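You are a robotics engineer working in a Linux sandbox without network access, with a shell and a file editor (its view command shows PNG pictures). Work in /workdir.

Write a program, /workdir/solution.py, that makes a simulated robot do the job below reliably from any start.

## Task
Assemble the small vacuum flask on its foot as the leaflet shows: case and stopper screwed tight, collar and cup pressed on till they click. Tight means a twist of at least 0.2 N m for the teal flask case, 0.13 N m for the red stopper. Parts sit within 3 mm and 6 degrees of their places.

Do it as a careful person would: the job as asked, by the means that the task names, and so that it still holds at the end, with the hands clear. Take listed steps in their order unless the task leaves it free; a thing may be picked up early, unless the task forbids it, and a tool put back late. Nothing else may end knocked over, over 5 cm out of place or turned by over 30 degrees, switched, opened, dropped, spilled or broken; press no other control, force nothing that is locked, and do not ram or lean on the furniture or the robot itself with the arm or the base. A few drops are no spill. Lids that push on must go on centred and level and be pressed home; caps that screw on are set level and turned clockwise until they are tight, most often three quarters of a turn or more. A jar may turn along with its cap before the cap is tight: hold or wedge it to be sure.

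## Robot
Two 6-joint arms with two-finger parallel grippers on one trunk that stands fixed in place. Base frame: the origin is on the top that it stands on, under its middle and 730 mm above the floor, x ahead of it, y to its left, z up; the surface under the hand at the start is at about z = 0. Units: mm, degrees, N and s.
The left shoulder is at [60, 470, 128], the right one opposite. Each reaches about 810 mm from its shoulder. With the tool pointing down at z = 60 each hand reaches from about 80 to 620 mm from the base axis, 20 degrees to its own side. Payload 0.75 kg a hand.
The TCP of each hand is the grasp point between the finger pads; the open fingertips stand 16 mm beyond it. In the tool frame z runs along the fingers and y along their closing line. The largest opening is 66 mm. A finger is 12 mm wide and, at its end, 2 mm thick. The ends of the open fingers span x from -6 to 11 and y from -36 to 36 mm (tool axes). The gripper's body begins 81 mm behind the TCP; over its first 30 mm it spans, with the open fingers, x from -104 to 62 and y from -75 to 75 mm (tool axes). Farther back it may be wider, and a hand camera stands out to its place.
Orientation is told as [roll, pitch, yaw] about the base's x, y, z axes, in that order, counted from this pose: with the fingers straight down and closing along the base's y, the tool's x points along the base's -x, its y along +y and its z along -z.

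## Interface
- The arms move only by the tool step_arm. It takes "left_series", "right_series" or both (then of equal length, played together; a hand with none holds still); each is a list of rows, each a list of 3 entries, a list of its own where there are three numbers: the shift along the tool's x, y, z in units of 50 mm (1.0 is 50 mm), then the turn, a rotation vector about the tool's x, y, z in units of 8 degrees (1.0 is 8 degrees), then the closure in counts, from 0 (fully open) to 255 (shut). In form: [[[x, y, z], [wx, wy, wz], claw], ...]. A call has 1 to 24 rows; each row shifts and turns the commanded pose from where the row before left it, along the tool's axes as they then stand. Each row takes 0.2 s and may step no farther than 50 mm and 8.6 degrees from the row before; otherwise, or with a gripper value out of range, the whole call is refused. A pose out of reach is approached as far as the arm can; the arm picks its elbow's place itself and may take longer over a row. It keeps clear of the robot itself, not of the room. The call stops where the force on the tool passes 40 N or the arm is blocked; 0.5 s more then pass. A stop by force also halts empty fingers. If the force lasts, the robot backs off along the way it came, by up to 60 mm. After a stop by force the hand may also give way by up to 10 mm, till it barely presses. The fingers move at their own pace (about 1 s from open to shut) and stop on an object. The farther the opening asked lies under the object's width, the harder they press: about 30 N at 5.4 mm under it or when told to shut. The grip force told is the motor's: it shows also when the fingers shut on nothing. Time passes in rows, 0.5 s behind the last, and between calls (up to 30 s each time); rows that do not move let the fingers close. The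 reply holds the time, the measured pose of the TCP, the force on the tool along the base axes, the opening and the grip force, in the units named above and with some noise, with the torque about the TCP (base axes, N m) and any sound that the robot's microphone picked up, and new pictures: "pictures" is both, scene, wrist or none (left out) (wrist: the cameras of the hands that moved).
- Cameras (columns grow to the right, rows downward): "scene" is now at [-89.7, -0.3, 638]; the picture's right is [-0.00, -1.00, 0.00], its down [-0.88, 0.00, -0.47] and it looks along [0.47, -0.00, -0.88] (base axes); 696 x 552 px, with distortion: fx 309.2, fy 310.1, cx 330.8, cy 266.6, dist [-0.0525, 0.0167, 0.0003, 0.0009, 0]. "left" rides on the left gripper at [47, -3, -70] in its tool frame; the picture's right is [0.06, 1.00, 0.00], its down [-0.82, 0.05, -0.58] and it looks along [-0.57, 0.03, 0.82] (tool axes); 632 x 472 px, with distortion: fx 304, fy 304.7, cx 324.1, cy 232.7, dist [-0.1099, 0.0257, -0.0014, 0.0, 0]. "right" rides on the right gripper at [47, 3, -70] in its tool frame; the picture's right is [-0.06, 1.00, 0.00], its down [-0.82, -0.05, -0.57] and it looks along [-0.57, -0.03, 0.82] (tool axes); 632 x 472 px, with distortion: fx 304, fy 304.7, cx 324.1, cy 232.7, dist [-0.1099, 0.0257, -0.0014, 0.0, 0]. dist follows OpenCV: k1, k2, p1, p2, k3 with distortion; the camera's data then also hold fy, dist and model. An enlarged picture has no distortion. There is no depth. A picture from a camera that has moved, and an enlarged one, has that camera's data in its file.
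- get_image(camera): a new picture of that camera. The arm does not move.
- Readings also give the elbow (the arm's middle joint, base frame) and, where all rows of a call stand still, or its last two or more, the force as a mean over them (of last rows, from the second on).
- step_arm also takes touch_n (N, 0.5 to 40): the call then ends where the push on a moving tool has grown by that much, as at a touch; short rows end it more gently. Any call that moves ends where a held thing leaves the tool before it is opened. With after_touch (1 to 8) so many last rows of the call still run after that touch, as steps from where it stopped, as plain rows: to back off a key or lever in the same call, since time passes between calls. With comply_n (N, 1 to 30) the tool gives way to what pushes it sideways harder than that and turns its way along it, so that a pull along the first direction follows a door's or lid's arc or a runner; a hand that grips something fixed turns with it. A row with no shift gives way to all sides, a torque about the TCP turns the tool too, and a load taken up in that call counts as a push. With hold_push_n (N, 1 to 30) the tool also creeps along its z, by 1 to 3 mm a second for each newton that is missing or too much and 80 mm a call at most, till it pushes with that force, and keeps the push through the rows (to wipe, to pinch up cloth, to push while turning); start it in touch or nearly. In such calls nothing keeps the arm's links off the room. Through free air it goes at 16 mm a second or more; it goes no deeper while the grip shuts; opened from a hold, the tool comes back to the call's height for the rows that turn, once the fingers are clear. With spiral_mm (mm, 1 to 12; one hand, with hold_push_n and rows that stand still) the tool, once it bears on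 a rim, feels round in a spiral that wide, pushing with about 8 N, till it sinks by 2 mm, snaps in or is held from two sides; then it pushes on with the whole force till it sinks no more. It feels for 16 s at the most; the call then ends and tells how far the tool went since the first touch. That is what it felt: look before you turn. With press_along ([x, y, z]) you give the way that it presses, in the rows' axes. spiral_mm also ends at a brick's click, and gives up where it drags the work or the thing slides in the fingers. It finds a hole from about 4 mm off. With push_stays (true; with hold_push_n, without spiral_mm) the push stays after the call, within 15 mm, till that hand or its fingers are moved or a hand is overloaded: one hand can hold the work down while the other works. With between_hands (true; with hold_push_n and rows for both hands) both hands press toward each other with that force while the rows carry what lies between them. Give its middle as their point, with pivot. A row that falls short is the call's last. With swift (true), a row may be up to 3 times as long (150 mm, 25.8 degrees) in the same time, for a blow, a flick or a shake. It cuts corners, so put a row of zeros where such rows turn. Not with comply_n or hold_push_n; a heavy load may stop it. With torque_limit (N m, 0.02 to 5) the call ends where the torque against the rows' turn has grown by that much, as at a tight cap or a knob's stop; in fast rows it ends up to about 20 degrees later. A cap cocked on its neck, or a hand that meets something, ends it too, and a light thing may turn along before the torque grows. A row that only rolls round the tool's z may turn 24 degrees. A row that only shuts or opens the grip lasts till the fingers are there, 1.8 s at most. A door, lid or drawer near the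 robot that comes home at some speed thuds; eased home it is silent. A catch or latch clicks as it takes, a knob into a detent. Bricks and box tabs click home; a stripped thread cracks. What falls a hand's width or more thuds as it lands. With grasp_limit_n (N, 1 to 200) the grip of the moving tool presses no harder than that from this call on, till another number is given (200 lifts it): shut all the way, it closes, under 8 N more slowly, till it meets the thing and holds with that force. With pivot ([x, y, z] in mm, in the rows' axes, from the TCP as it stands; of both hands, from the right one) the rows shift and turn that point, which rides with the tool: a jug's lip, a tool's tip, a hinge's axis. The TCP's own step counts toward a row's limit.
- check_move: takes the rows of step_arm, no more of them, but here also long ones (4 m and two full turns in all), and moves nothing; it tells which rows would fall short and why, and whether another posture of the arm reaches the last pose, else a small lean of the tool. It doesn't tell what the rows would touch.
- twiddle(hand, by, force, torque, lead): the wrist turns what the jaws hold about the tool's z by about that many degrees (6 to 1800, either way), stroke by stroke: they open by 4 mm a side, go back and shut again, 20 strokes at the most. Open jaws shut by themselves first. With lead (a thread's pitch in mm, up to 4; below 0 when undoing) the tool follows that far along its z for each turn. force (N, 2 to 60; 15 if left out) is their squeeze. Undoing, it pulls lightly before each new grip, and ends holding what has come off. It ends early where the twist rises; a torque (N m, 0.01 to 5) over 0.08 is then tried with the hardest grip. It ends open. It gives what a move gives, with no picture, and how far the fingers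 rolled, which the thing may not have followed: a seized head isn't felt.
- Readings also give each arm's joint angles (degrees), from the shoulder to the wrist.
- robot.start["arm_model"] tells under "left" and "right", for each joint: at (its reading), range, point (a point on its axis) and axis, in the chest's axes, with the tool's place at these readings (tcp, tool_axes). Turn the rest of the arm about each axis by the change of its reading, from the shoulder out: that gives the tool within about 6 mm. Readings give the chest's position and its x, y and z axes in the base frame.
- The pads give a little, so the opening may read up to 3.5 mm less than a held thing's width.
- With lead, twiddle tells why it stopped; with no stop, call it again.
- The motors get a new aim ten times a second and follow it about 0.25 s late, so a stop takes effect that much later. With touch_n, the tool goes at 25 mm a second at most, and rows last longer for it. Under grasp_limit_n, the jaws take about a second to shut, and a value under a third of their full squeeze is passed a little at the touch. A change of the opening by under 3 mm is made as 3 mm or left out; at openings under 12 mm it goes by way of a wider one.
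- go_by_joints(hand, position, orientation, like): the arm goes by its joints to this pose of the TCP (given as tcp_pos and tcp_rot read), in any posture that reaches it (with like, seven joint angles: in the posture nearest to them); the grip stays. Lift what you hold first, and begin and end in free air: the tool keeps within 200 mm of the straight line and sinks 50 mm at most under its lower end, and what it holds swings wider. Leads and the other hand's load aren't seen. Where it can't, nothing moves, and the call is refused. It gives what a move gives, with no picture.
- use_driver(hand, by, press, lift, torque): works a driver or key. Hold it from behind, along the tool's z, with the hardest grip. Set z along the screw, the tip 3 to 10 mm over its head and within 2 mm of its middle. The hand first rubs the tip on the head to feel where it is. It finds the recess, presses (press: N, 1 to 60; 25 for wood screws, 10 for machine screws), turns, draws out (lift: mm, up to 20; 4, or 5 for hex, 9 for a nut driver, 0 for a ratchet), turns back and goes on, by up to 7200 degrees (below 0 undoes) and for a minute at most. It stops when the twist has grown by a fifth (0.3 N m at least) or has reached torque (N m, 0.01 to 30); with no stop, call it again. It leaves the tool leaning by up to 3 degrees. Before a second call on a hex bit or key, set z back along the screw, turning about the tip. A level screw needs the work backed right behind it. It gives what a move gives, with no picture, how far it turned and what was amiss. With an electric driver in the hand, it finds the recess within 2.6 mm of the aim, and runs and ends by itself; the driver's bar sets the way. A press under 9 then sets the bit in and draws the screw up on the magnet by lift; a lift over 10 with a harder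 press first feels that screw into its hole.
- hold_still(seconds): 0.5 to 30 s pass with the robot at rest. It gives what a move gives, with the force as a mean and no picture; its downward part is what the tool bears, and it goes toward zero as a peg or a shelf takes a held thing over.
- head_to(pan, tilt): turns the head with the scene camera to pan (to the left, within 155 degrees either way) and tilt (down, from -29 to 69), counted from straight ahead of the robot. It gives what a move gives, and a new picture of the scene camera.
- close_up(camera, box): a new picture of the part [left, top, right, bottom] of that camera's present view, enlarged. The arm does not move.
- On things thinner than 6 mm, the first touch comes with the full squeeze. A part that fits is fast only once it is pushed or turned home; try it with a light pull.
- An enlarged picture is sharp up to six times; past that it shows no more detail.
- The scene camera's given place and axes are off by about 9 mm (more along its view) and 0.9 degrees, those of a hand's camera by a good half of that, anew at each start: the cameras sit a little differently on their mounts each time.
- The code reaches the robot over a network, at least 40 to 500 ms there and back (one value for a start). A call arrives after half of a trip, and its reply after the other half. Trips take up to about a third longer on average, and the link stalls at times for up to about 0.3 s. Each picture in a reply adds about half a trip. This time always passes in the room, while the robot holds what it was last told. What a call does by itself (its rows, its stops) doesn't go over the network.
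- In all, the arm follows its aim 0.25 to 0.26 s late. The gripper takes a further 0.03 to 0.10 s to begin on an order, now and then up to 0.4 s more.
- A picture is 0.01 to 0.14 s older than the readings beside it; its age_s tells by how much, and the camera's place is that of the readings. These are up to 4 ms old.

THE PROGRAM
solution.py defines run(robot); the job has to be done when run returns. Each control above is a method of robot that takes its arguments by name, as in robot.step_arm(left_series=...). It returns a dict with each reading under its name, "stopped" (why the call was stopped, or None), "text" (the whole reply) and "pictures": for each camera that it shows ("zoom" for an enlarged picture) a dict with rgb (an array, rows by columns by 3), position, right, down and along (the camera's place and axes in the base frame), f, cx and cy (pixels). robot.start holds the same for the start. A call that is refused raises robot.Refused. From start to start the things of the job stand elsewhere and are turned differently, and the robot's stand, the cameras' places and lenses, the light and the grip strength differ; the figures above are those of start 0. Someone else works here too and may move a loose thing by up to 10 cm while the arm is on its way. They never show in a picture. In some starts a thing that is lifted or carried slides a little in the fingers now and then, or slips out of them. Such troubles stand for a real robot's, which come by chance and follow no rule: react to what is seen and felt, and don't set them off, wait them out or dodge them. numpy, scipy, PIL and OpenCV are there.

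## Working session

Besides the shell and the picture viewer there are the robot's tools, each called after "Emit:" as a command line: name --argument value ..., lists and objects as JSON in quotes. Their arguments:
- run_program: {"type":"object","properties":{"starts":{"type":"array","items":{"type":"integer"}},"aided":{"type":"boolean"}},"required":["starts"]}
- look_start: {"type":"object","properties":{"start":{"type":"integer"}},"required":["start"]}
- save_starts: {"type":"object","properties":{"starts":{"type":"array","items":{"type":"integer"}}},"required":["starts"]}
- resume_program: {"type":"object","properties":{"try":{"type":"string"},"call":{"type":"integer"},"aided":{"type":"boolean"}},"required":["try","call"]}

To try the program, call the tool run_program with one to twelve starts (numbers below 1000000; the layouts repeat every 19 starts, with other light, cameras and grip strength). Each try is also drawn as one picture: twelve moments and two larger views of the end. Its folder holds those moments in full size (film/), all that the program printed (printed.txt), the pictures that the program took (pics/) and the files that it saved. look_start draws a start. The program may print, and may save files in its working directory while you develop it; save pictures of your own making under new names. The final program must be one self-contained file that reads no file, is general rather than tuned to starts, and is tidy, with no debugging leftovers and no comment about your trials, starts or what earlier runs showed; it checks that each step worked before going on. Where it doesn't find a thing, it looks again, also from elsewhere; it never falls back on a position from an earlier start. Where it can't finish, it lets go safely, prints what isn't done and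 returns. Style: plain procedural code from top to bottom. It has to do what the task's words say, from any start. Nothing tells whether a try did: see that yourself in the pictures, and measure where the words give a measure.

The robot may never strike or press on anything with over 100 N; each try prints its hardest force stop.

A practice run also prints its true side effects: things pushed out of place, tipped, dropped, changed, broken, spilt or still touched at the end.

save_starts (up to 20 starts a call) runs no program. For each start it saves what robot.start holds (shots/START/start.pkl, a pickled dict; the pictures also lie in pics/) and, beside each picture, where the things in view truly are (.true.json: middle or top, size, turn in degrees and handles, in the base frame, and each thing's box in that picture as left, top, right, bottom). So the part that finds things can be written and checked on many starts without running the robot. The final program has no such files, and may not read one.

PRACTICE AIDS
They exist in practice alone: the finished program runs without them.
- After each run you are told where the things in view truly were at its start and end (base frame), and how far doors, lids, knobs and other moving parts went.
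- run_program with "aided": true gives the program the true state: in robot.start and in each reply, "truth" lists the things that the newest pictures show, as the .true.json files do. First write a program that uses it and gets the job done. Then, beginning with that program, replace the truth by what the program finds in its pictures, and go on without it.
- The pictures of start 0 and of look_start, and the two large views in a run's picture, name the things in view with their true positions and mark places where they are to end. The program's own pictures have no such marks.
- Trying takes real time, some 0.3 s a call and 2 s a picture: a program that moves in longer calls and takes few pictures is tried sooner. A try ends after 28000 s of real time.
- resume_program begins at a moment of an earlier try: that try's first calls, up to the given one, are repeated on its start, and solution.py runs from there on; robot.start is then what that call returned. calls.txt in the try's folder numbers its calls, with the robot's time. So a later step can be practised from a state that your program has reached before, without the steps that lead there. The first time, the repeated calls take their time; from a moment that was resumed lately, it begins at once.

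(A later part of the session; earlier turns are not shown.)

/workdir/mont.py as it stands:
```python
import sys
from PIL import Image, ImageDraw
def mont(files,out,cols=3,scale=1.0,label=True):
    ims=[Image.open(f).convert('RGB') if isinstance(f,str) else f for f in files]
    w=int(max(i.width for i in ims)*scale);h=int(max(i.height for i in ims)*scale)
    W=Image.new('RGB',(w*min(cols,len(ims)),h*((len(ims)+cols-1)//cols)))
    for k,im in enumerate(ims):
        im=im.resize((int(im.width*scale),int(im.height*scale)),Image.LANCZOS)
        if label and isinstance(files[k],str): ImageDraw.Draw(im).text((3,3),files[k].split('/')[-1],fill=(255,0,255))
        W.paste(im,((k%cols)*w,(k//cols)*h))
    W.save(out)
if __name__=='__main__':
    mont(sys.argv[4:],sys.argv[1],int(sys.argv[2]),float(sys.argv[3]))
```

Emit:
run_program --starts '[29,30,31,32,33,34,35,36,37]' --aided true

```text
start 29: the program ran to its end; ended at 12 s after 11 calls; force stops 0; side effects: none; picture: runs/011_start29/film.png
truly, at the start (base frame, mm): black liner cushion middle [395.0, -143.0, 10.0], turned -42.0 degrees; silvered glass liner middle [215.0, 184.0, 24.0], turned 86.0 degrees; orange shoulder ring middle [384.0, 121.0, 7.0], turned -108.0 degrees; white mouth seal middle [122.0, -61.0, 6.0], turned -114.0 degrees; teal flask case middle [210.0, -276.0, 24.0], turned 112.0 degrees; cream pouring collar middle [373.0, -230.0, 11.0], turned 108.0 degrees; red stopper middle [118.0, -143.0, 15.0], turned 114.0 degrees; cream cup middle [362.0, -53.0, 29.0], turned -139.0 degrees; flask foot middle [250.0, -70.0, 16.0], turned -90.0 degrees; flask leaflet middle [562.0, -112.0, 133.0], turned -90.0 degrees
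truly, at the end (base frame, mm): black liner cushion middle [395.0, -143.0, 10.0], turned -42.0 degrees; silvered glass liner middle [215.0, 184.0, 24.0], turned 86.0 degrees; orange shoulder ring middle [384.0, 121.0, 7.0], turned -108.0 degrees; white mouth seal middle [122.0, -61.0, 6.0], turned -114.0 degrees; teal flask case middle [210.0, -276.0, 24.0], turned 112.0 degrees; cream pouring collar middle [373.0, -230.0, 11.0], turned 108.0 degrees; red stopper middle [118.0, -143.0, 15.0], turned 114.0 degrees; cream cup middle [362.0, -53.0, 29.0], turned -139.0 degrees; burnt flower die middle [220.0, 540.0, 16.0], turned -90.0 degrees; silver foil guide middle [260.0, 720.0, 40.0], turned -90.0 degrees; black die frame middle [260.0, 720.0, 29.0], turned -90.0 degrees; foil head leaflet middle [574.0, 720.0, 133.0], turned -90.0 degrees
[{'name': 'black liner cushion', 'centre': [395.0, -143.0, 10.0], 'size': [40.0, 40.0, 19.0], 'yaw': -42.0, 'tilt': 0, 'foot_top_z': [0.0, 19.0]}, {'name': 'silvered glass liner', 'centre': [215.0, 184.0, 24.0], 'size': [47.0, 47.0, 151.0], 'yaw': 86.0, 'tilt': 90, 'foot_top_z': [0.0, 47.0]}, {'name': 'orange shoulder ring', 'centre': [384.0, 121.0, 7.0], 'size': [51.0, 51.0, 13.0], 'yaw': -108.0, 'tilt': 0, 'foot_top_z': [0.0, 13.0]}, {'name': 'white mouth seal', 'centre': [122.0, -61.0, 6.0], 'size': [38.0, 38.0, 11.0], 'yaw': -114.0, 'tilt': 0, 'foot_top_z': [0.0, 11.0]}, {'name': 'teal flask case', 'centre': [210.0, -276.0, 24.0], 'size': [82.0, 59.0, 176.0], 'yaw': 112.0, 'tilt': 90, 'foot_top_z': [-22.0, 70.0]}, {'name': 'cream pouring collar', 'centre': [373.0, -230.0, 11.0], 'size': [49.0, 48.0, 21.0], 'yaw': 108.0, 'tilt': 0, 'foot_top_z': [0.0, 21.0]}, {'name': 'red stopper', 'centre': [118.0, -143.0, 15.0], 'size': [38.0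, 38.0, 29.0], 'yaw': 114.0, 'tilt': 0, 'foot_top_z': [0.0, 29.0]}, {'name': 'cream cup', 'centre': [362.0, -53.0, 29.0], 'size': [59.0, 59.0, 58.0], 'yaw': -139.0, 'tilt': 0, 'foot_top_z': [0.0, 58.0]}, {'name': 'flask foot', 'centre': [250.0, -70.0, 16.0], 'size': [66.0, 66.0, 21.0], 'yaw': -90.0, 'tilt': 0, 'foot_top_z': [5.0, 26.0]}, {'name': 'flask leaflet', 'centre': [562.0, -112.0, 133.0], 'size': [420.0, 193.0, 265.0], 'yaw': -90.0, 'tilt': 0, 'foot_top_z': [0.0, 265.0]}]
    001 left  left share 0.98 n 148 surprise 2.2 step [ 5.7  -1.49 -7.61 -0.17 -0.29 -0.15] sd [4.57 4.59 4.54]
    002 right right share 1.00 n 148 surprise 2.4 step [ 7.39  4.16 -6.32 -0.26  0.25 -0.08] sd [4.57 4.59 4.54]
left [-2.46  1.83  2.04 -0.    0.05  0.1 ] 5.5
right [ 0.08  1.93  0.02 -0.    0.05 -0.1 ] 8.3

start 30: the program ran to its end; ended at 13 s after 11 calls; force stops 0; side effects: none; picture: runs/011_start30/film.png
truly, at the start (base frame, mm): black liner cushion middle [438.0, 195.0, 10.0], turned -3.0 degrees; silvered glass liner middle [301.0, 190.0, 24.0], turned -32.0 degrees; orange shoulder ring middle [190.0, 195.0, 7.0], turned 155.0 degrees; white mouth seal middle [411.0, -57.0, 6.0], turned -137.0 degrees; teal flask case middle [391.0, -193.0, 24.0], turned -180.0 degrees; cream pouring collar middle [428.0, 66.0, 11.0], turned 49.0 degrees; red stopper middle [261.0, -100.0, 15.0], turned -53.0 degrees; cream cup middle [139.0, 43.0, 29.0], turned -112.0 degrees; flask foot middle [300.0, 30.0, 16.0], turned -90.0 degrees; flask leaflet middle [624.0, 30.0, 133.0], turned -90.0 degrees
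truly, at the end (base frame, mm): black liner cushion middle [438.0, 195.0, 10.0], turned -3.0 degrees; silvered glass liner middle [301.0, 190.0, 24.0], turned -32.0 degrees; orange shoulder ring middle [190.0, 195.0, 7.0], turned 155.0 degrees; white mouth seal middle [411.0, -57.0, 6.0], turned -137.0 degrees; teal flask case middle [391.0, -193.0, 24.0], turned -180.0 degrees; cream pouring collar middle [428.0, 66.0, 11.0], turned 49.0 degrees; red stopper middle [261.0, -100.0, 15.0], turned -53.0 degrees; cream cup middle [139.0, 43.0, 29.0], turned -112.0 degrees; burnt flower die middle [270.0, 640.0, 16.0], turned -90.0 degrees
[{'name': 'black liner cushion', 'centre': [438.0, 195.0, 10.0], 'size': [40.0, 40.0, 19.0], 'yaw': -3.0, 'tilt': 0, 'foot_top_z': [0.0, 19.0]}, {'name': 'silvered glass liner', 'centre': [301.0, 190.0, 24.0], 'size': [47.0, 47.0, 151.0], 'yaw': -32.0, 'tilt': 90, 'foot_top_z': [0.0, 47.0]}, {'name': 'orange shoulder ring', 'centre': [190.0, 195.0, 7.0], 'size': [51.0, 51.0, 13.0], 'yaw': 155.0, 'tilt': 0, 'foot_top_z': [0.0, 13.0]}, {'name': 'white mouth seal', 'centre': [411.0, -57.0, 6.0], 'size': [38.0, 38.0, 11.0], 'yaw': -137.0, 'tilt': 0, 'foot_top_z': [0.0, 11.0]}, {'name': 'teal flask case', 'centre': [391.0, -193.0, 24.0], 'size': [82.0, 59.0, 176.0], 'yaw': -180.0, 'tilt': 90, 'foot_top_z': [-22.0, 70.0]}, {'name': 'cream pouring collar', 'centre': [428.0, 66.0, 11.0], 'size': [49.0, 48.0, 21.0], 'yaw': 49.0, 'tilt': 0, 'foot_top_z': [0.0, 21.0]}, {'name': 'red stopper', 'centre': [261.0, -100.0, 15.0], 'size': [38.0, 38.0, 29.0], 'yaw': -53.0, 'tilt': 0, 'foot_top_z': [0.0, 29.0]}, {'name': 'cream cup', 'centre': [139.0, 43.0, 29.0], 'size': [59.0, 59.0, 58.0], 'yaw': -112.0, 'tilt': 0, 'foot_top_z': [0.0, 58.0]}, {'name':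 'flask foot', 'centre': [300.0, 30.0, 16.0], 'size': [66.0, 66.0, 21.0], 'yaw': -90.0, 'tilt': 0, 'foot_top_z': [5.0, 26.0]}, {'name': 'flask leaflet', 'centre': [624.0, 30.0, 133.0], 'size': [420.0, 193.0, 265.0], 'yaw': -90.0, 'tilt': 0, 'foot_top_z': [0.0, 265.0]}]
    001 left  left share 1.00 n 148 surprise 2.6 step [-10.13  -3.37   3.55   0.05  -0.34   0.52] sd [4.56 4.59 4.54]
    002 right right share 0.97 n 148 surprise 1.5 step [ 4.72  0.73 -1.52 -0.26 -0.26 -0.39] sd [4.57 4.59 4.54]
left [-2.25 -2.81 -0.45  0.3   0.15  0.4 ] 4.4
right [-2.98  0.5   0.78 -0.1   0.45 -0.1 ] 9.0

start 31: the program ran to its end; ended at 10 s after 11 calls; force stops 0; side effects: none; picture: runs/011_start31/film.png
truly, at the start (base frame, mm): black liner cushion middle [137.0, 228.0, 10.0], turned 5.0 degrees; silvered glass liner middle [347.0, -49.0, 24.0], turned -83.0 degrees; orange shoulder ring middle [217.0, 306.0, 7.0], turned -24.0 degrees; white mouth seal middle [355.0, 207.0, 6.0], turned 86.0 degrees; teal flask case middle [145.0, -93.0, 24.0], turned 49.0 degrees; cream pouring collar middle [94.0, 124.0, 11.0], turned 23.0 degrees; red stopper middle [260.0, -287.0, 15.0], turned 125.0 degrees; cream cup middle [121.0, -232.0, 29.0], turned -12.0 degrees; flask leaflet middle [524.0, 30.0, 133.0], turned -90.0 degrees; flask foot middle [200.0, 30.0, 16.0], turned -90.0 degrees
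truly, at the end (base frame, mm): black liner cushion middle [137.0, 228.0, 10.0], turned 5.0 degrees; silvered glass liner middle [347.0, -49.0, 24.0], turned -83.0 degrees; orange shoulder ring middle [217.0, 306.0, 7.0], turned -24.0 degrees; white mouth seal middle [355.0, 207.0, 6.0], turned 86.0 degrees; teal flask case middle [145.0, -93.0, 24.0], turned 49.0 degrees; cream pouring collar middle [94.0, 124.0, 11.0], turned 23.0 degrees; red stopper middle [260.0, -287.0, 15.0], turned 125.0 degrees; cream cup middle [121.0, -232.0, 29.0], turned -12.0 degrees; burnt flower die middle [170.0, 640.0, 16.0], turned -90.0 degrees
[{'name': 'black liner cushion', 'centre': [137.0, 228.0, 10.0], 'size': [40.0, 40.0, 19.0], 'yaw': 5.0, 'tilt': 0, 'foot_top_z': [0.0, 19.0]}, {'name': 'silvered glass liner', 'centre': [347.0, -49.0, 24.0], 'size': [47.0, 47.0, 151.0], 'yaw': -83.0, 'tilt': 90, 'foot_top_z': [0.0, 47.0]}, {'name': 'orange shoulder ring', 'centre': [217.0, 306.0, 7.0], 'size': [51.0, 51.0, 13.0], 'yaw': -24.0, 'tilt': 0, 'foot_top_z': [0.0, 13.0]}, {'name': 'white mouth seal', 'centre': [355.0, 207.0, 6.0], 'size': [38.0, 38.0, 11.0], 'yaw': 86.0, 'tilt': 0, 'foot_top_z': [0.0, 11.0]}, {'name': 'teal flask case', 'centre': [145.0, -93.0, 24.0], 'size': [82.0, 59.0, 176.0], 'yaw': 49.0, 'tilt': 90, 'foot_top_z': [-22.0, 70.0]}, {'name': 'cream pouring collar', 'centre': [94.0, 124.0, 11.0], 'size': [49.0, 48.0, 21.0], 'yaw': 23.0, 'tilt': 0, 'foot_top_z': [0.0, 21.0]}, {'name': 'red stopper', 'centre': [260.0, -287.0, 15.0], 'size': [38.0, 38.0, 29.0], 'yaw': 125.0, 'tilt': 0, 'foot_top_z': [0.0, 29.0]}, {'name': 'cream cup', 'centre': [121.0, -232.0, 29.0], 'size': [59.0, 59.0, 58.0], 'yaw': -12.0, 'tilt': 0, 'foot_top_z': [0.0, 58.0]}, {'name': 'flask leaflet',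 'centre': [524.0, 30.0, 133.0], 'size': [420.0, 193.0, 265.0], 'yaw': -90.0, 'tilt': 0, 'foot_top_z': [0.0, 265.0]}, {'name': 'flask foot', 'centre': [200.0, 30.0, 16.0], 'size': [66.0, 66.0, 21.0], 'yaw': -90.0, 'tilt': 0, 'foot_top_z': [5.0, 26.0]}]
    001 left  left share 1.00 n 148 surprise 1.7 step [-1.38  1.01  6.24  0.4  -0.29  0.22] sd [4.57 4.59 4.54]
    002 right right share 0.99 n 148 surprise 2.4 step [ 2.74  2.56 -8.96 -0.7  -0.09 -0.16] sd [4.57 4.59 4.54]
left [-1.24 -1.72  1.12  0.   -0.05  0.1 ] 3.9
right [-1.54 -0.7  -0.06  0.1   0.05 -0.3 ] 8.1

start 32: the program ran to its end; ended at 13 s after 11 calls; force stops 0; side effects: none; picture: runs/011_start32/film.png
truly, at the start (base frame, mm): black liner cushion middle [201.0, 39.0, 10.0], turned -145.0 degrees; silvered glass liner middle [240.0, 175.0, 24.0], turned 40.0 degrees; orange shoulder ring middle [442.0, 157.0, 7.0], turned 101.0 degrees; white mouth seal middle [251.0, 305.0, 6.0], turned -87.0 degrees; teal flask case middle [391.0, -18.0, 25.0], turned -19.0 degrees; cream pouring collar middle [229.0, -115.0, 11.0], turned 6.0 degrees; red stopper middle [331.0, -137.0, 15.0], turned -84.0 degrees; cream cup middle [298.0, -248.0, 29.0], turned -23.0 degrees; flask foot middle [300.0, -20.0, 16.0], turned -90.0 degrees; flask leaflet middle [607.0, -92.0, 133.0], turned -95.0 degrees
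truly, at the end (base frame, mm): black liner cushion middle [201.0, 39.0, 10.0], turned -145.0 degrees; silvered glass liner middle [240.0, 175.0, 24.0], turned 40.0 degrees; orange shoulder ring middle [442.0, 157.0, 7.0], turned 101.0 degrees; white mouth seal middle [251.0, 305.0, 6.0], turned -87.0 degrees; teal flask case middle [391.0, -18.0, 25.0], turned -19.0 degrees; cream pouring collar middle [229.0, -115.0, 11.0], turned 6.0 degrees; red stopper middle [331.0, -137.0, 15.0], turned -84.0 degrees; cream cup middle [298.0, -248.0, 29.0], turned -23.0 degrees; burnt flower die middle [270.0, 590.0, 16.0], turned -90.0 degrees; silver foil guide middle [310.0, 770.0, 40.0], turned -90.0 degrees; new flower die middle [310.0, 770.0, 32.0], turned -90.0 degrees; black die frame middle [310.0, 770.0, 29.0], turned -90.0 degrees
[{'name': 'black liner cushion', 'centre': [201.0, 39.0, 10.0], 'size': [40.0, 40.0, 19.0], 'yaw': -145.0, 'tilt': 0, 'foot_top_z': [0.0, 19.0]}, {'name': 'silvered glass liner', 'centre': [240.0, 175.0, 24.0], 'size': [47.0, 47.0, 151.0], 'yaw': 40.0, 'tilt': 90, 'foot_top_z': [0.0, 47.0]}, {'name': 'orange shoulder ring', 'centre': [442.0, 157.0, 7.0], 'size': [51.0, 51.0, 13.0], 'yaw': 101.0, 'tilt': 0, 'foot_top_z': [0.0, 13.0]}, {'name': 'white mouth seal', 'centre': [251.0, 305.0, 6.0], 'size': [38.0, 38.0, 11.0], 'yaw': -87.0, 'tilt': 0, 'foot_top_z': [0.0, 11.0]}, {'name': 'teal flask case', 'centre': [391.0, -18.0, 25.0], 'size': [82.0, 59.0, 176.0], 'yaw': -19.0, 'tilt': 90, 'foot_top_z': [-18.0, 68.0]}, {'name': 'cream pouring collar', 'centre': [229.0, -115.0, 11.0], 'size': [49.0, 48.0, 21.0], 'yaw': 6.0, 'tilt': 0, 'foot_top_z': [0.0, 21.0]}, {'name': 'red stopper', 'centre': [331.0, -137.0, 15.0], 'size': [38.0, 38.0, 29.0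], 'yaw': -84.0, 'tilt': 0, 'foot_top_z': [0.0, 29.0]}, {'name': 'cream cup', 'centre': [298.0, -248.0, 29.0], 'size': [59.0, 59.0, 58.0], 'yaw': -23.0, 'tilt': 0, 'foot_top_z': [0.0, 58.0]}, {'name': 'flask foot', 'centre': [300.0, -20.0, 16.0], 'size': [66.0, 66.0, 21.0], 'yaw': -90.0, 'tilt': 0, 'foot_top_z': [5.0, 26.0]}, {'name': 'flask leaflet', 'centre': [607.0, -92.0, 133.0], 'size': [420.0, 193.0, 265.0], 'yaw': -95.0, 'tilt': 0, 'foot_top_z': [0.0, 265.0]}]
    001 left  left share 1.00 n 148 surprise 0.4 step [-0.72 -0.2   1.35  0.05  0.03 -0.09] sd [4.57 4.59 4.54]
    002 right right share 1.00 n 148 surprise 2.0 step [-8.39 -0.08 -0.69  0.12 -0.53 -0.13] sd [4.57 4.59 4.54]
left [-1.14 -0.33 -0.26 -0.3   0.15  0.3 ] 4.5
right [-2.15  2.62  0.54 -0.1   0.05 -0.2 ] 9.1

start 33: the program ran to its end; ended at 14 s after 11 calls; force stops 0; side effects: none; picture: runs/011_start33/film.png
truly, at the start (base frame, mm): black liner cushion middle [204.0, 194.0, 10.0], turned 111.0 degrees; silvered glass liner middle [379.0, 279.0, 24.0], turned -127.0 degrees; orange shoulder ring middle [376.0, 141.0, 7.0], turned 163.0 degrees; white mouth seal middle [274.0, 366.0, 6.0], turned -103.0 degrees; teal flask case middle [397.0, 9.0, 24.0], turned -156.0 degrees; cream pouring collar middle [95.0, 147.0, 11.0], turned -8.0 degrees; red stopper middle [282.0, -140.0, 15.0], turned 10.0 degrees; cream cup middle [20.0, -106.0, 29.0], turned -156.0 degrees; flask foot middle [250.0, 80.0, 16.0], turned -90.0 degrees; flask leaflet middle [575.0, 62.0, 133.0], turned -91.0 degrees
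truly, at the end (base frame, mm): black liner cushion middle [204.0, 194.0, 10.0], turned 111.0 degrees; silvered glass liner middle [379.0, 279.0, 24.0], turned -127.0 degrees; orange shoulder ring middle [376.0, 141.0, 7.0], turned 163.0 degrees; white mouth seal middle [274.0, 366.0, 6.0], turned -103.0 degrees; teal flask case middle [397.0, 9.0, 24.0], turned -156.0 degrees; cream pouring collar middle [95.0, 147.0, 11.0], turned -8.0 degrees; red stopper middle [282.0, -140.0, 15.0], turned 10.0 degrees; cream cup middle [20.0, -106.0, 29.0], turned -156.0 degrees; burnt flower die middle [220.0, 690.0, 16.0], turned -90.0 degrees
[{'name': 'black liner cushion', 'centre': [204.0, 194.0, 10.0], 'size': [40.0, 40.0, 19.0], 'yaw': 111.0, 'tilt': 0, 'foot_top_z': [0.0, 19.0]}, {'name': 'silvered glass liner', 'centre': [379.0, 279.0, 24.0], 'size': [47.0, 47.0, 151.0], 'yaw': -127.0, 'tilt': 90, 'foot_top_z': [0.0, 47.0]}, {'name': 'orange shoulder ring', 'centre': [376.0, 141.0, 7.0], 'size': [51.0, 51.0, 13.0], 'yaw': 163.0, 'tilt': 0, 'foot_top_z': [0.0, 13.0]}, {'name': 'white mouth seal', 'centre': [274.0, 366.0, 6.0], 'size': [38.0, 38.0, 11.0], 'yaw': -103.0, 'tilt': 0, 'foot_top_z': [0.0, 11.0]}, {'name': 'teal flask case', 'centre': [397.0, 9.0, 24.0], 'size': [82.0, 59.0, 176.0], 'yaw': -156.0, 'tilt': 90, 'foot_top_z': [-22.0, 70.0]}, {'name': 'cream pouring collar', 'centre': [95.0, 147.0, 11.0], 'size': [49.0, 48.0, 21.0], 'yaw': -8.0, 'tilt': 0, 'foot_top_z': [0.0, 21.0]}, {'name': 'red stopper', 'centre': [282.0, -140.0, 15.0], 'size': [38.0, 38.0, 29.0], 'yaw': 10.0, 'tilt': 0, 'foot_top_z': [0.0, 29.0]}, {'name': 'cream cup', 'centre': [20.0, -106.0, 29.0], 'size': [59.0, 59.0, 58.0], 'yaw': -156.0, 'tilt': 0, 'foot_top_z': [0.0, 58.0]}, {'name': 'flask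 foot', 'centre': [250.0, 80.0, 16.0], 'size': [66.0, 66.0, 21.0], 'yaw': -90.0, 'tilt': 0, 'foot_top_z': [5.0, 26.0]}, {'name': 'flask leaflet', 'centre': [575.0, 62.0, 133.0], 'size': [420.0, 193.0, 265.0], 'yaw': -91.0, 'tilt': 0, 'foot_top_z': [0.0, 265.0]}]
    001 left  left share 0.98 n 148 surprise 3.2 step [  7.09 -10.15   3.96   1.05   0.28   0.04] sd [4.56 4.59 4.54]
    002 right right share 1.00 n 148 surprise 1.3 step [-3.07  1.64  4.52 -0.02 -0.25 -0.01] sd [4.57 4.59 4.54]
left [-0.82  2.2  -1.07 -0.3  -0.05  0.1 ] 4.3
right [-0.84  0.69  1.12 -0.19  0.05 -0.3 ] 9.3

start 34: the program ran to its end; ended at 11 s after 11 calls; force stops 0; side effects: none; picture: runs/011_start34/film.png
truly, at the start (base frame, mm): black liner cushion middle [342.0, 314.0, 10.0], turned 42.0 degrees; silvered glass liner middle [159.0, -27.0, 24.0], turned -139.0 degrees; orange shoulder ring middle [475.0, 181.0, 7.0], turned 105.0 degrees; white mouth seal middle [435.0, 32.0, 6.0], turned 125.0 degrees; teal flask case middle [413.0, -186.0, 24.0], turned 28.0 degrees; cream pouring collar middle [296.0, -306.0, 11.0], turned -61.0 degrees; red stopper middle [195.0, -139.0, 15.0], turned -94.0 degrees; cream cup middle [292.0, -164.0, 29.0], turned 118.0 degrees; flask foot middle [300.0, 30.0, 16.0], turned -90.0 degrees; flask leaflet middle [620.0, 46.0, 133.0], turned -90.0 degrees
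truly, at the end (base frame, mm): black liner cushion middle [342.0, 314.0, 10.0], turned 42.0 degrees; silvered glass liner middle [159.0, -27.0, 24.0], turned -139.0 degrees; orange shoulder ring middle [475.0, 181.0, 7.0], turned 105.0 degrees; white mouth seal middle [435.0, 32.0, 6.0], turned 125.0 degrees; teal flask case middle [413.0, -186.0, 24.0], turned 28.0 degrees; cream pouring collar middle [296.0, -306.0, 11.0], turned -61.0 degrees; red stopper middle [195.0, -139.0, 15.0], turned -94.0 degrees; cream cup middle [292.0, -164.0, 29.0], turned 118.0 degrees; burnt flower die middle [270.0, 640.0, 16.0], turned -90.0 degrees; silver foil guide middle [310.0, 820.0, 40.0], turned -90.0 degrees; new flower die middle [310.0, 820.0, 32.0], turned -90.0 degrees; black die frame middle [310.0, 820.0, 29.0], turned -90.0 degrees
[{'name': 'black liner cushion', 'centre': [342.0, 314.0, 10.0], 'size': [40.0, 40.0, 19.0], 'yaw': 42.0, 'tilt': 0, 'foot_top_z': [0.0, 19.0]}, {'name': 'silvered glass liner', 'centre': [159.0, -27.0, 24.0], 'size': [47.0, 47.0, 151.0], 'yaw': -139.0, 'tilt': 90, 'foot_top_z': [0.0, 47.0]}, {'name': 'orange shoulder ring', 'centre': [475.0, 181.0, 7.0], 'size': [51.0, 51.0, 13.0], 'yaw': 105.0, 'tilt': 0, 'foot_top_z': [0.0, 13.0]}, {'name': 'white mouth seal', 'centre': [435.0, 32.0, 6.0], 'size': [38.0, 38.0, 11.0], 'yaw': 125.0, 'tilt': 0, 'foot_top_z': [0.0, 11.0]}, {'name': 'teal flask case', 'centre': [413.0, -186.0, 24.0], 'size': [82.0, 59.0, 176.0], 'yaw': 28.0, 'tilt': 90, 'foot_top_z': [-22.0, 70.0]}, {'name': 'cream pouring collar', 'centre': [296.0, -306.0, 11.0], 'size': [49.0, 48.0, 21.0], 'yaw': -61.0, 'tilt': 0, 'foot_top_z': [0.0, 21.0]}, {'name': 'red stopper', 'centre': [195.0, -139.0, 15.0], 'size': [38.0, 38.0, 29.0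], 'yaw': -94.0, 'tilt': 0, 'foot_top_z': [0.0, 29.0]}, {'name': 'cream cup', 'centre': [292.0, -164.0, 29.0], 'size': [59.0, 59.0, 58.0], 'yaw': 118.0, 'tilt': 0, 'foot_top_z': [0.0, 58.0]}, {'name': 'flask foot', 'centre': [300.0, 30.0, 16.0], 'size': [66.0, 66.0, 21.0], 'yaw': -90.0, 'tilt': 0, 'foot_top_z': [5.0, 26.0]}, {'name': 'flask leaflet', 'centre': [620.0, 46.0, 133.0], 'size': [420.0, 193.0, 265.0], 'yaw': -90.0, 'tilt': 0, 'foot_top_z': [0.0, 265.0]}]
    001 left  left share 0.97 n 148 surprise 1.9 step [ 2.79 -3.14 -6.02  0.21 -0.55  0.08] sd [4.56 4.59 4.54]
    002 right right share 1.00 n 148 surprise 1.6 step [ 4.29 -4.79 -1.53 -0.17  0.17 -0.22] sd [4.57 4.59 4.54]
left [-1.85 -2.2   1.53  0.3   0.05  0.3 ] 4.1
right [-1.24  2.01  0.23 -0.2   0.05 -0.1 ] 8.2

start 35: the program ran to its end; ended at 10 s after 11 calls; force stops 0; side effects: none; picture: runs/011_start35/film.png
truly, at the start (base frame, mm): black liner cushion middle [179.0, -15.0, 10.0], turned 92.0 degrees; silvered glass liner middle [63.0, 121.0, 24.0], turned -115.0 degrees; orange shoulder ring middle [221.0, 293.0, 7.0], turned 73.0 degrees; white mouth seal middle [361.0, 315.0, 6.0], turned -137.0 degrees; teal flask case middle [369.0, -68.0, 24.0], turned 138.0 degrees; cream pouring collar middle [317.0, -234.0, 11.0], turned 53.0 degrees; red stopper middle [208.0, -104.0, 15.0], turned 133.0 degrees; cream cup middle [396.0, 121.0, 29.0], turned -7.0 degrees; flask foot middle [250.0, 80.0, 16.0], turned -90.0 degrees; flask leaflet middle [565.0, 96.0, 133.0], turned -90.0 degrees
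truly, at the end (base frame, mm): black liner cushion middle [179.0, -15.0, 10.0], turned 92.0 degrees; silvered glass liner middle [63.0, 121.0, 24.0], turned -115.0 degrees; orange shoulder ring middle [221.0, 293.0, 7.0], turned 73.0 degrees; white mouth seal middle [361.0, 315.0, 6.0], turned -137.0 degrees; teal flask case middle [369.0, -68.0, 24.0], turned 138.0 degrees; cream pouring collar middle [317.0, -234.0, 11.0], turned 53.0 degrees; red stopper middle [208.0, -104.0, 15.0], turned 133.0 degrees; cream cup middle [396.0, 121.0, 29.0], turned -7.0 degrees; burnt flower die middle [220.0, 690.0, 16.0], turned -90.0 degrees
[{'name': 'black liner cushion', 'centre': [179.0, -15.0, 10.0], 'size': [40.0, 40.0, 19.0], 'yaw': 92.0, 'tilt': 0, 'foot_top_z': [0.0, 19.0]}, {'name': 'silvered glass liner', 'centre': [63.0, 121.0, 24.0], 'size': [47.0, 47.0, 151.0], 'yaw': -115.0, 'tilt': 90, 'foot_top_z': [0.0, 47.0]}, {'name': 'orange shoulder ring', 'centre': [221.0, 293.0, 7.0], 'size': [51.0, 51.0, 13.0], 'yaw': 73.0, 'tilt': 0, 'foot_top_z': [0.0, 13.0]}, {'name': 'white mouth seal', 'centre': [361.0, 315.0, 6.0], 'size': [38.0, 38.0, 11.0], 'yaw': -137.0, 'tilt': 0, 'foot_top_z': [0.0, 11.0]}, {'name': 'teal flask case', 'centre': [369.0, -68.0, 24.0], 'size': [82.0, 59.0, 176.0], 'yaw': 138.0, 'tilt': 90, 'foot_top_z': [-22.0, 70.0]}, {'name': 'cream pouring collar', 'centre': [317.0, -234.0, 11.0], 'size': [49.0, 48.0, 21.0], 'yaw': 53.0, 'tilt': 0, 'foot_top_z': [0.0, 21.0]}, {'name': 'red stopper', 'centre': [208.0, -104.0, 15.0], 'size': [38.0, 38.0, 29.0], 'yaw': 133.0, 'tilt': 0, 'foot_top_z': [0.0, 29.0]}, {'name': 'cream cup', 'centre': [396.0, 121.0, 29.0], 'size': [59.0, 59.0, 58.0], 'yaw': -7.0, 'tilt': 0, 'foot_top_z': [0.0, 58.0]}, {'name': 'flask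 foot', 'centre': [250.0, 80.0, 16.0], 'size': [66.0, 66.0, 21.0], 'yaw': -90.0, 'tilt': 0, 'foot_top_z': [5.0, 26.0]}, {'name': 'flask leaflet', 'centre': [565.0, 96.0, 133.0], 'size': [420.0, 193.0, 265.0], 'yaw': -90.0, 'tilt': 0, 'foot_top_z': [0.0, 265.0]}]
    001 left  left share 0.97 n 148 surprise 0.6 step [-0.08 -0.79  1.3  -0.07 -0.    0.3 ] sd [4.56 4.59 4.54]
    002 right right share 0.99 n 148 surprise 2.8 step [  4.98  -0.09 -10.56   0.26  -0.61  -0.12] sd [4.57 4.59 4.54]
left [-1.03 -1.44 -0.66 -0.2   0.15  0.3 ] 3.8
right [-1.55  1.82  0.25 -0.    0.25 -0.4 ] 7.9

start 36: the program ran to its end; ended at 10 s after 11 calls; force stops 0; side effects: none; picture: runs/011_start36/film.png
truly, at the start (base frame, mm): black liner cushion middle [416.0, 137.0, 10.0], turned -169.0 degrees; silvered glass liner middle [168.0, 223.0, 24.0], turned -179.0 degrees; orange shoulder ring middle [150.0, 71.0, 7.0], turned 149.0 degrees; white mouth seal middle [336.0, 35.0, 6.0], turned -4.0 degrees; teal flask case middle [370.0, -107.0, 24.0], turned -15.0 degrees; cream pouring collar middle [284.0, -294.0, 11.0], turned 155.0 degrees; red stopper middle [233.0, -200.0, 15.0], turned 87.0 degrees; cream cup middle [131.0, -52.0, 29.0], turned -11.0 degrees; flask foot middle [250.0, -20.0, 16.0], turned -90.0 degrees; flask leaflet middle [573.0, -22.0, 133.0], turned -89.0 degrees
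truly, at the end (base frame, mm): black liner cushion middle [416.0, 137.0, 10.0], turned -169.0 degrees; silvered glass liner middle [168.0, 223.0, 24.0], turned -179.0 degrees; orange shoulder ring middle [150.0, 71.0, 7.0], turned 149.0 degrees; white mouth seal middle [336.0, 35.0, 6.0], turned -4.0 degrees; teal flask case middle [370.0, -107.0, 24.0], turned -15.0 degrees; cream pouring collar middle [284.0, -294.0, 11.0], turned 155.0 degrees; red stopper middle [233.0, -200.0, 15.0], turned 87.0 degrees; cream cup middle [131.0, -52.0, 29.0], turned -11.0 degrees; burnt flower die middle [220.0, 590.0, 16.0], turned -90.0 degrees; silver foil guide middle [260.0, 770.0, 40.0], turned -90.0 degrees; black die frame middle [260.0, 770.0, 29.0], turned -90.0 degrees
[{'name': 'black liner cushion', 'centre': [416.0, 137.0, 10.0], 'size': [40.0, 40.0, 19.0], 'yaw': -169.0, 'tilt': 0, 'foot_top_z': [0.0, 19.0]}, {'name': 'silvered glass liner', 'centre': [168.0, 223.0, 24.0], 'size': [47.0, 47.0, 151.0], 'yaw': -179.0, 'tilt': 90, 'foot_top_z': [0.0, 47.0]}, {'name': 'orange shoulder ring', 'centre': [150.0, 71.0, 7.0], 'size': [51.0, 51.0, 13.0], 'yaw': 149.0, 'tilt': 0, 'foot_top_z': [0.0, 13.0]}, {'name': 'white mouth seal', 'centre': [336.0, 35.0, 6.0], 'size': [38.0, 38.0, 11.0], 'yaw': -4.0, 'tilt': 0, 'foot_top_z': [0.0, 11.0]}, {'name': 'teal flask case', 'centre': [370.0, -107.0, 24.0], 'size': [82.0, 59.0, 176.0], 'yaw': -15.0, 'tilt': 90, 'foot_top_z': [-22.0, 70.0]}, {'name': 'cream pouring collar', 'centre': [284.0, -294.0, 11.0], 'size': [49.0, 48.0, 21.0], 'yaw': 155.0, 'tilt': 0, 'foot_top_z': [0.0, 21.0]}, {'name': 'red stopper', 'centre': [233.0, -200.0, 15.0], 'size': [38.0, 38.0, 29.0], 'yaw': 87.0, 'tilt': 0, 'foot_top_z': [0.0, 29.0]}, {'name':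 'cream cup', 'centre': [131.0, -52.0, 29.0], 'size': [59.0, 59.0, 58.0], 'yaw': -11.0, 'tilt': 0, 'foot_top_z': [0.0, 58.0]}, {'name': 'flask foot', 'centre': [250.0, -20.0, 16.0], 'size': [66.0, 66.0, 21.0], 'yaw': -90.0, 'tilt': 0, 'foot_top_z': [5.0, 26.0]}, {'name': 'flask leaflet', 'centre': [573.0, -22.0, 133.0], 'size': [420.0, 193.0, 265.0], 'yaw': -89.0, 'tilt': 0, 'foot_top_z': [0.0, 265.0]}]
    001 left  left share 1.00 n 148 surprise 2.4 step [ 4.41 -7.57 -3.97  0.02 -0.42  0.63] sd [4.57 4.59 4.54]
    002 right right share 1.00 n 148 surprise 1.3 step [-1.43  2.36  4.73 -0.08 -0.    0.29] sd [4.57 4.59 4.54]
left [-1.55 -0.39 -0.45  0.09  0.25  0.4 ] 4.5
right [-1.32  1.01 -1.66 -0.   -0.05 -0.1 ] 8.1

start 37: the program ran to its end; ended at 10 s after 11 calls; force stops 0; side effects: none; picture: runs/011_start37/film.png
truly, at the start (base frame, mm): black liner cushion middle [454.0, 178.0, 10.0], turned -127.0 degrees; silvered glass liner middle [242.0, 243.0, 24.0], turned -22.0 degrees; orange shoulder ring middle [187.0, 89.0, 7.0], turned -158.0 degrees; white mouth seal middle [319.0, 363.0, 6.0], turned 166.0 degrees; teal flask case middle [398.0, -166.0, 24.0], turned 97.0 degrees; cream pouring collar middle [106.0, -23.0, 11.0], turned -13.0 degrees; red stopper middle [256.0, -196.0, 15.0], turned 161.0 degrees; cream cup middle [137.0, -109.0, 29.0], turned -94.0 degrees; flask foot middle [300.0, 30.0, 16.0], turned -90.0 degrees; flask leaflet middle [615.0, 33.0, 133.0], turned -87.0 degrees
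truly, at the end (base frame, mm): black liner cushion middle [454.0, 178.0, 10.0], turned -127.0 degrees; silvered glass liner middle [242.0, 243.0, 24.0], turned -22.0 degrees; orange shoulder ring middle [187.0, 89.0, 7.0], turned -158.0 degrees; white mouth seal middle [319.0, 363.0, 6.0], turned 166.0 degrees; teal flask case middle [398.0, -166.0, 24.0], turned 97.0 degrees; cream pouring collar middle [106.0, -23.0, 11.0], turned -13.0 degrees; red stopper middle [256.0, -196.0, 15.0], turned 161.0 degrees; cream cup middle [137.0, -109.0, 29.0], turned -94.0 degrees; burnt flower die middle [270.0, 640.0, 16.0], turned -90.0 degrees; silver foil guide middle [310.0, 820.0, 40.0], turned -90.0 degrees; new flower die middle [310.0, 820.0, 32.0], turned -90.0 degrees; black die frame middle [310.0, 820.0, 29.0], turned -90.0 degrees
[{'name': 'black liner cushion', 'centre': [454.0, 178.0, 10.0], 'size': [40.0, 40.0, 19.0], 'yaw': -127.0, 'tilt': 0, 'foot_top_z': [0.0, 19.0]}, {'name': 'silvered glass liner', 'centre': [242.0, 243.0, 24.0], 'size': [47.0, 47.0, 151.0], 'yaw': -22.0, 'tilt': 90, 'foot_top_z': [0.0, 47.0]}, {'name': 'orange shoulder ring', 'centre': [187.0, 89.0, 7.0], 'size': [51.0, 51.0, 13.0], 'yaw': -158.0, 'tilt': 0, 'foot_top_z': [0.0, 13.0]}, {'name': 'white mouth seal', 'centre': [319.0, 363.0, 6.0], 'size': [38.0, 38.0, 11.0], 'yaw': 166.0, 'tilt': 0, 'foot_top_z': [0.0, 11.0]}, {'name': 'teal flask case', 'centre': [398.0, -166.0, 24.0], 'size': [82.0, 59.0, 176.0], 'yaw': 97.0, 'tilt': 90, 'foot_top_z': [-22.0, 70.0]}, {'name': 'cream pouring collar', 'centre': [106.0, -23.0, 11.0], 'size': [49.0, 48.0, 21.0], 'yaw': -13.0, 'tilt': 0, 'foot_top_z': [0.0, 21.0]}, {'name': 'red stopper', 'centre': [256.0, -196.0, 15.0], 'size': [38.0, 38.0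, 29.0], 'yaw': 161.0, 'tilt': 0, 'foot_top_z': [0.0, 29.0]}, {'name': 'cream cup', 'centre': [137.0, -109.0, 29.0], 'size': [59.0, 59.0, 58.0], 'yaw': -94.0, 'tilt': 0, 'foot_top_z': [0.0, 58.0]}, {'name': 'flask foot', 'centre': [300.0, 30.0, 16.0], 'size': [66.0, 66.0, 21.0], 'yaw': -90.0, 'tilt': 0, 'foot_top_z': [5.0, 26.0]}, {'name': 'flask leaflet', 'centre': [615.0, 33.0, 133.0], 'size': [420.0, 193.0, 265.0], 'yaw': -87.0, 'tilt': 0, 'foot_top_z': [0.0, 265.0]}]
    001 left  left share 1.00 n 148 surprise 1.3 step [-1.58  3.35  3.7   0.32  0.09 -0.06] sd [4.57 4.59 4.54]
    002 right right share 0.99 n 148 surprise 0.8 step [-0.9   1.62 -0.39  0.04 -0.42  0.06] sd [4.57 4.59 4.54]
left [-1.14 -2.33 -0.56  0.01  0.15  0.  ] 3.9
right [-2.34 -0.   -0.25  0.    0.05 -0.2 ] 7.4
```

```bash
cd /workdir; cat > /tmp/t5.py <<'E'
import sys,glob,pickle; sys.path.insert(0,'/workdir')
from mont import mont
from PIL import Image
pics,tr=pickle.load(open('runs/010_start26/scene.pkl','rb'))
print([(p['rgb'].shape,p['f']) for p in pics])
mont([Image.fromarray(p['rgb']) for p in [pics[6],pics[5],pics[0]]],'/tmp/a.png',3,0.9)
E
python3 /tmp/t5.py
```

```text
[((552, 696, 3), 316.3), ((549, 696, 3), 934.3), ((549, 696, 3), 1008.4), ((549, 696, 3), 936.0), ((549, 696, 3), 1147.6), ((549, 696, 3), 1225.3), ((549, 696, 3), 1147.1)]
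```

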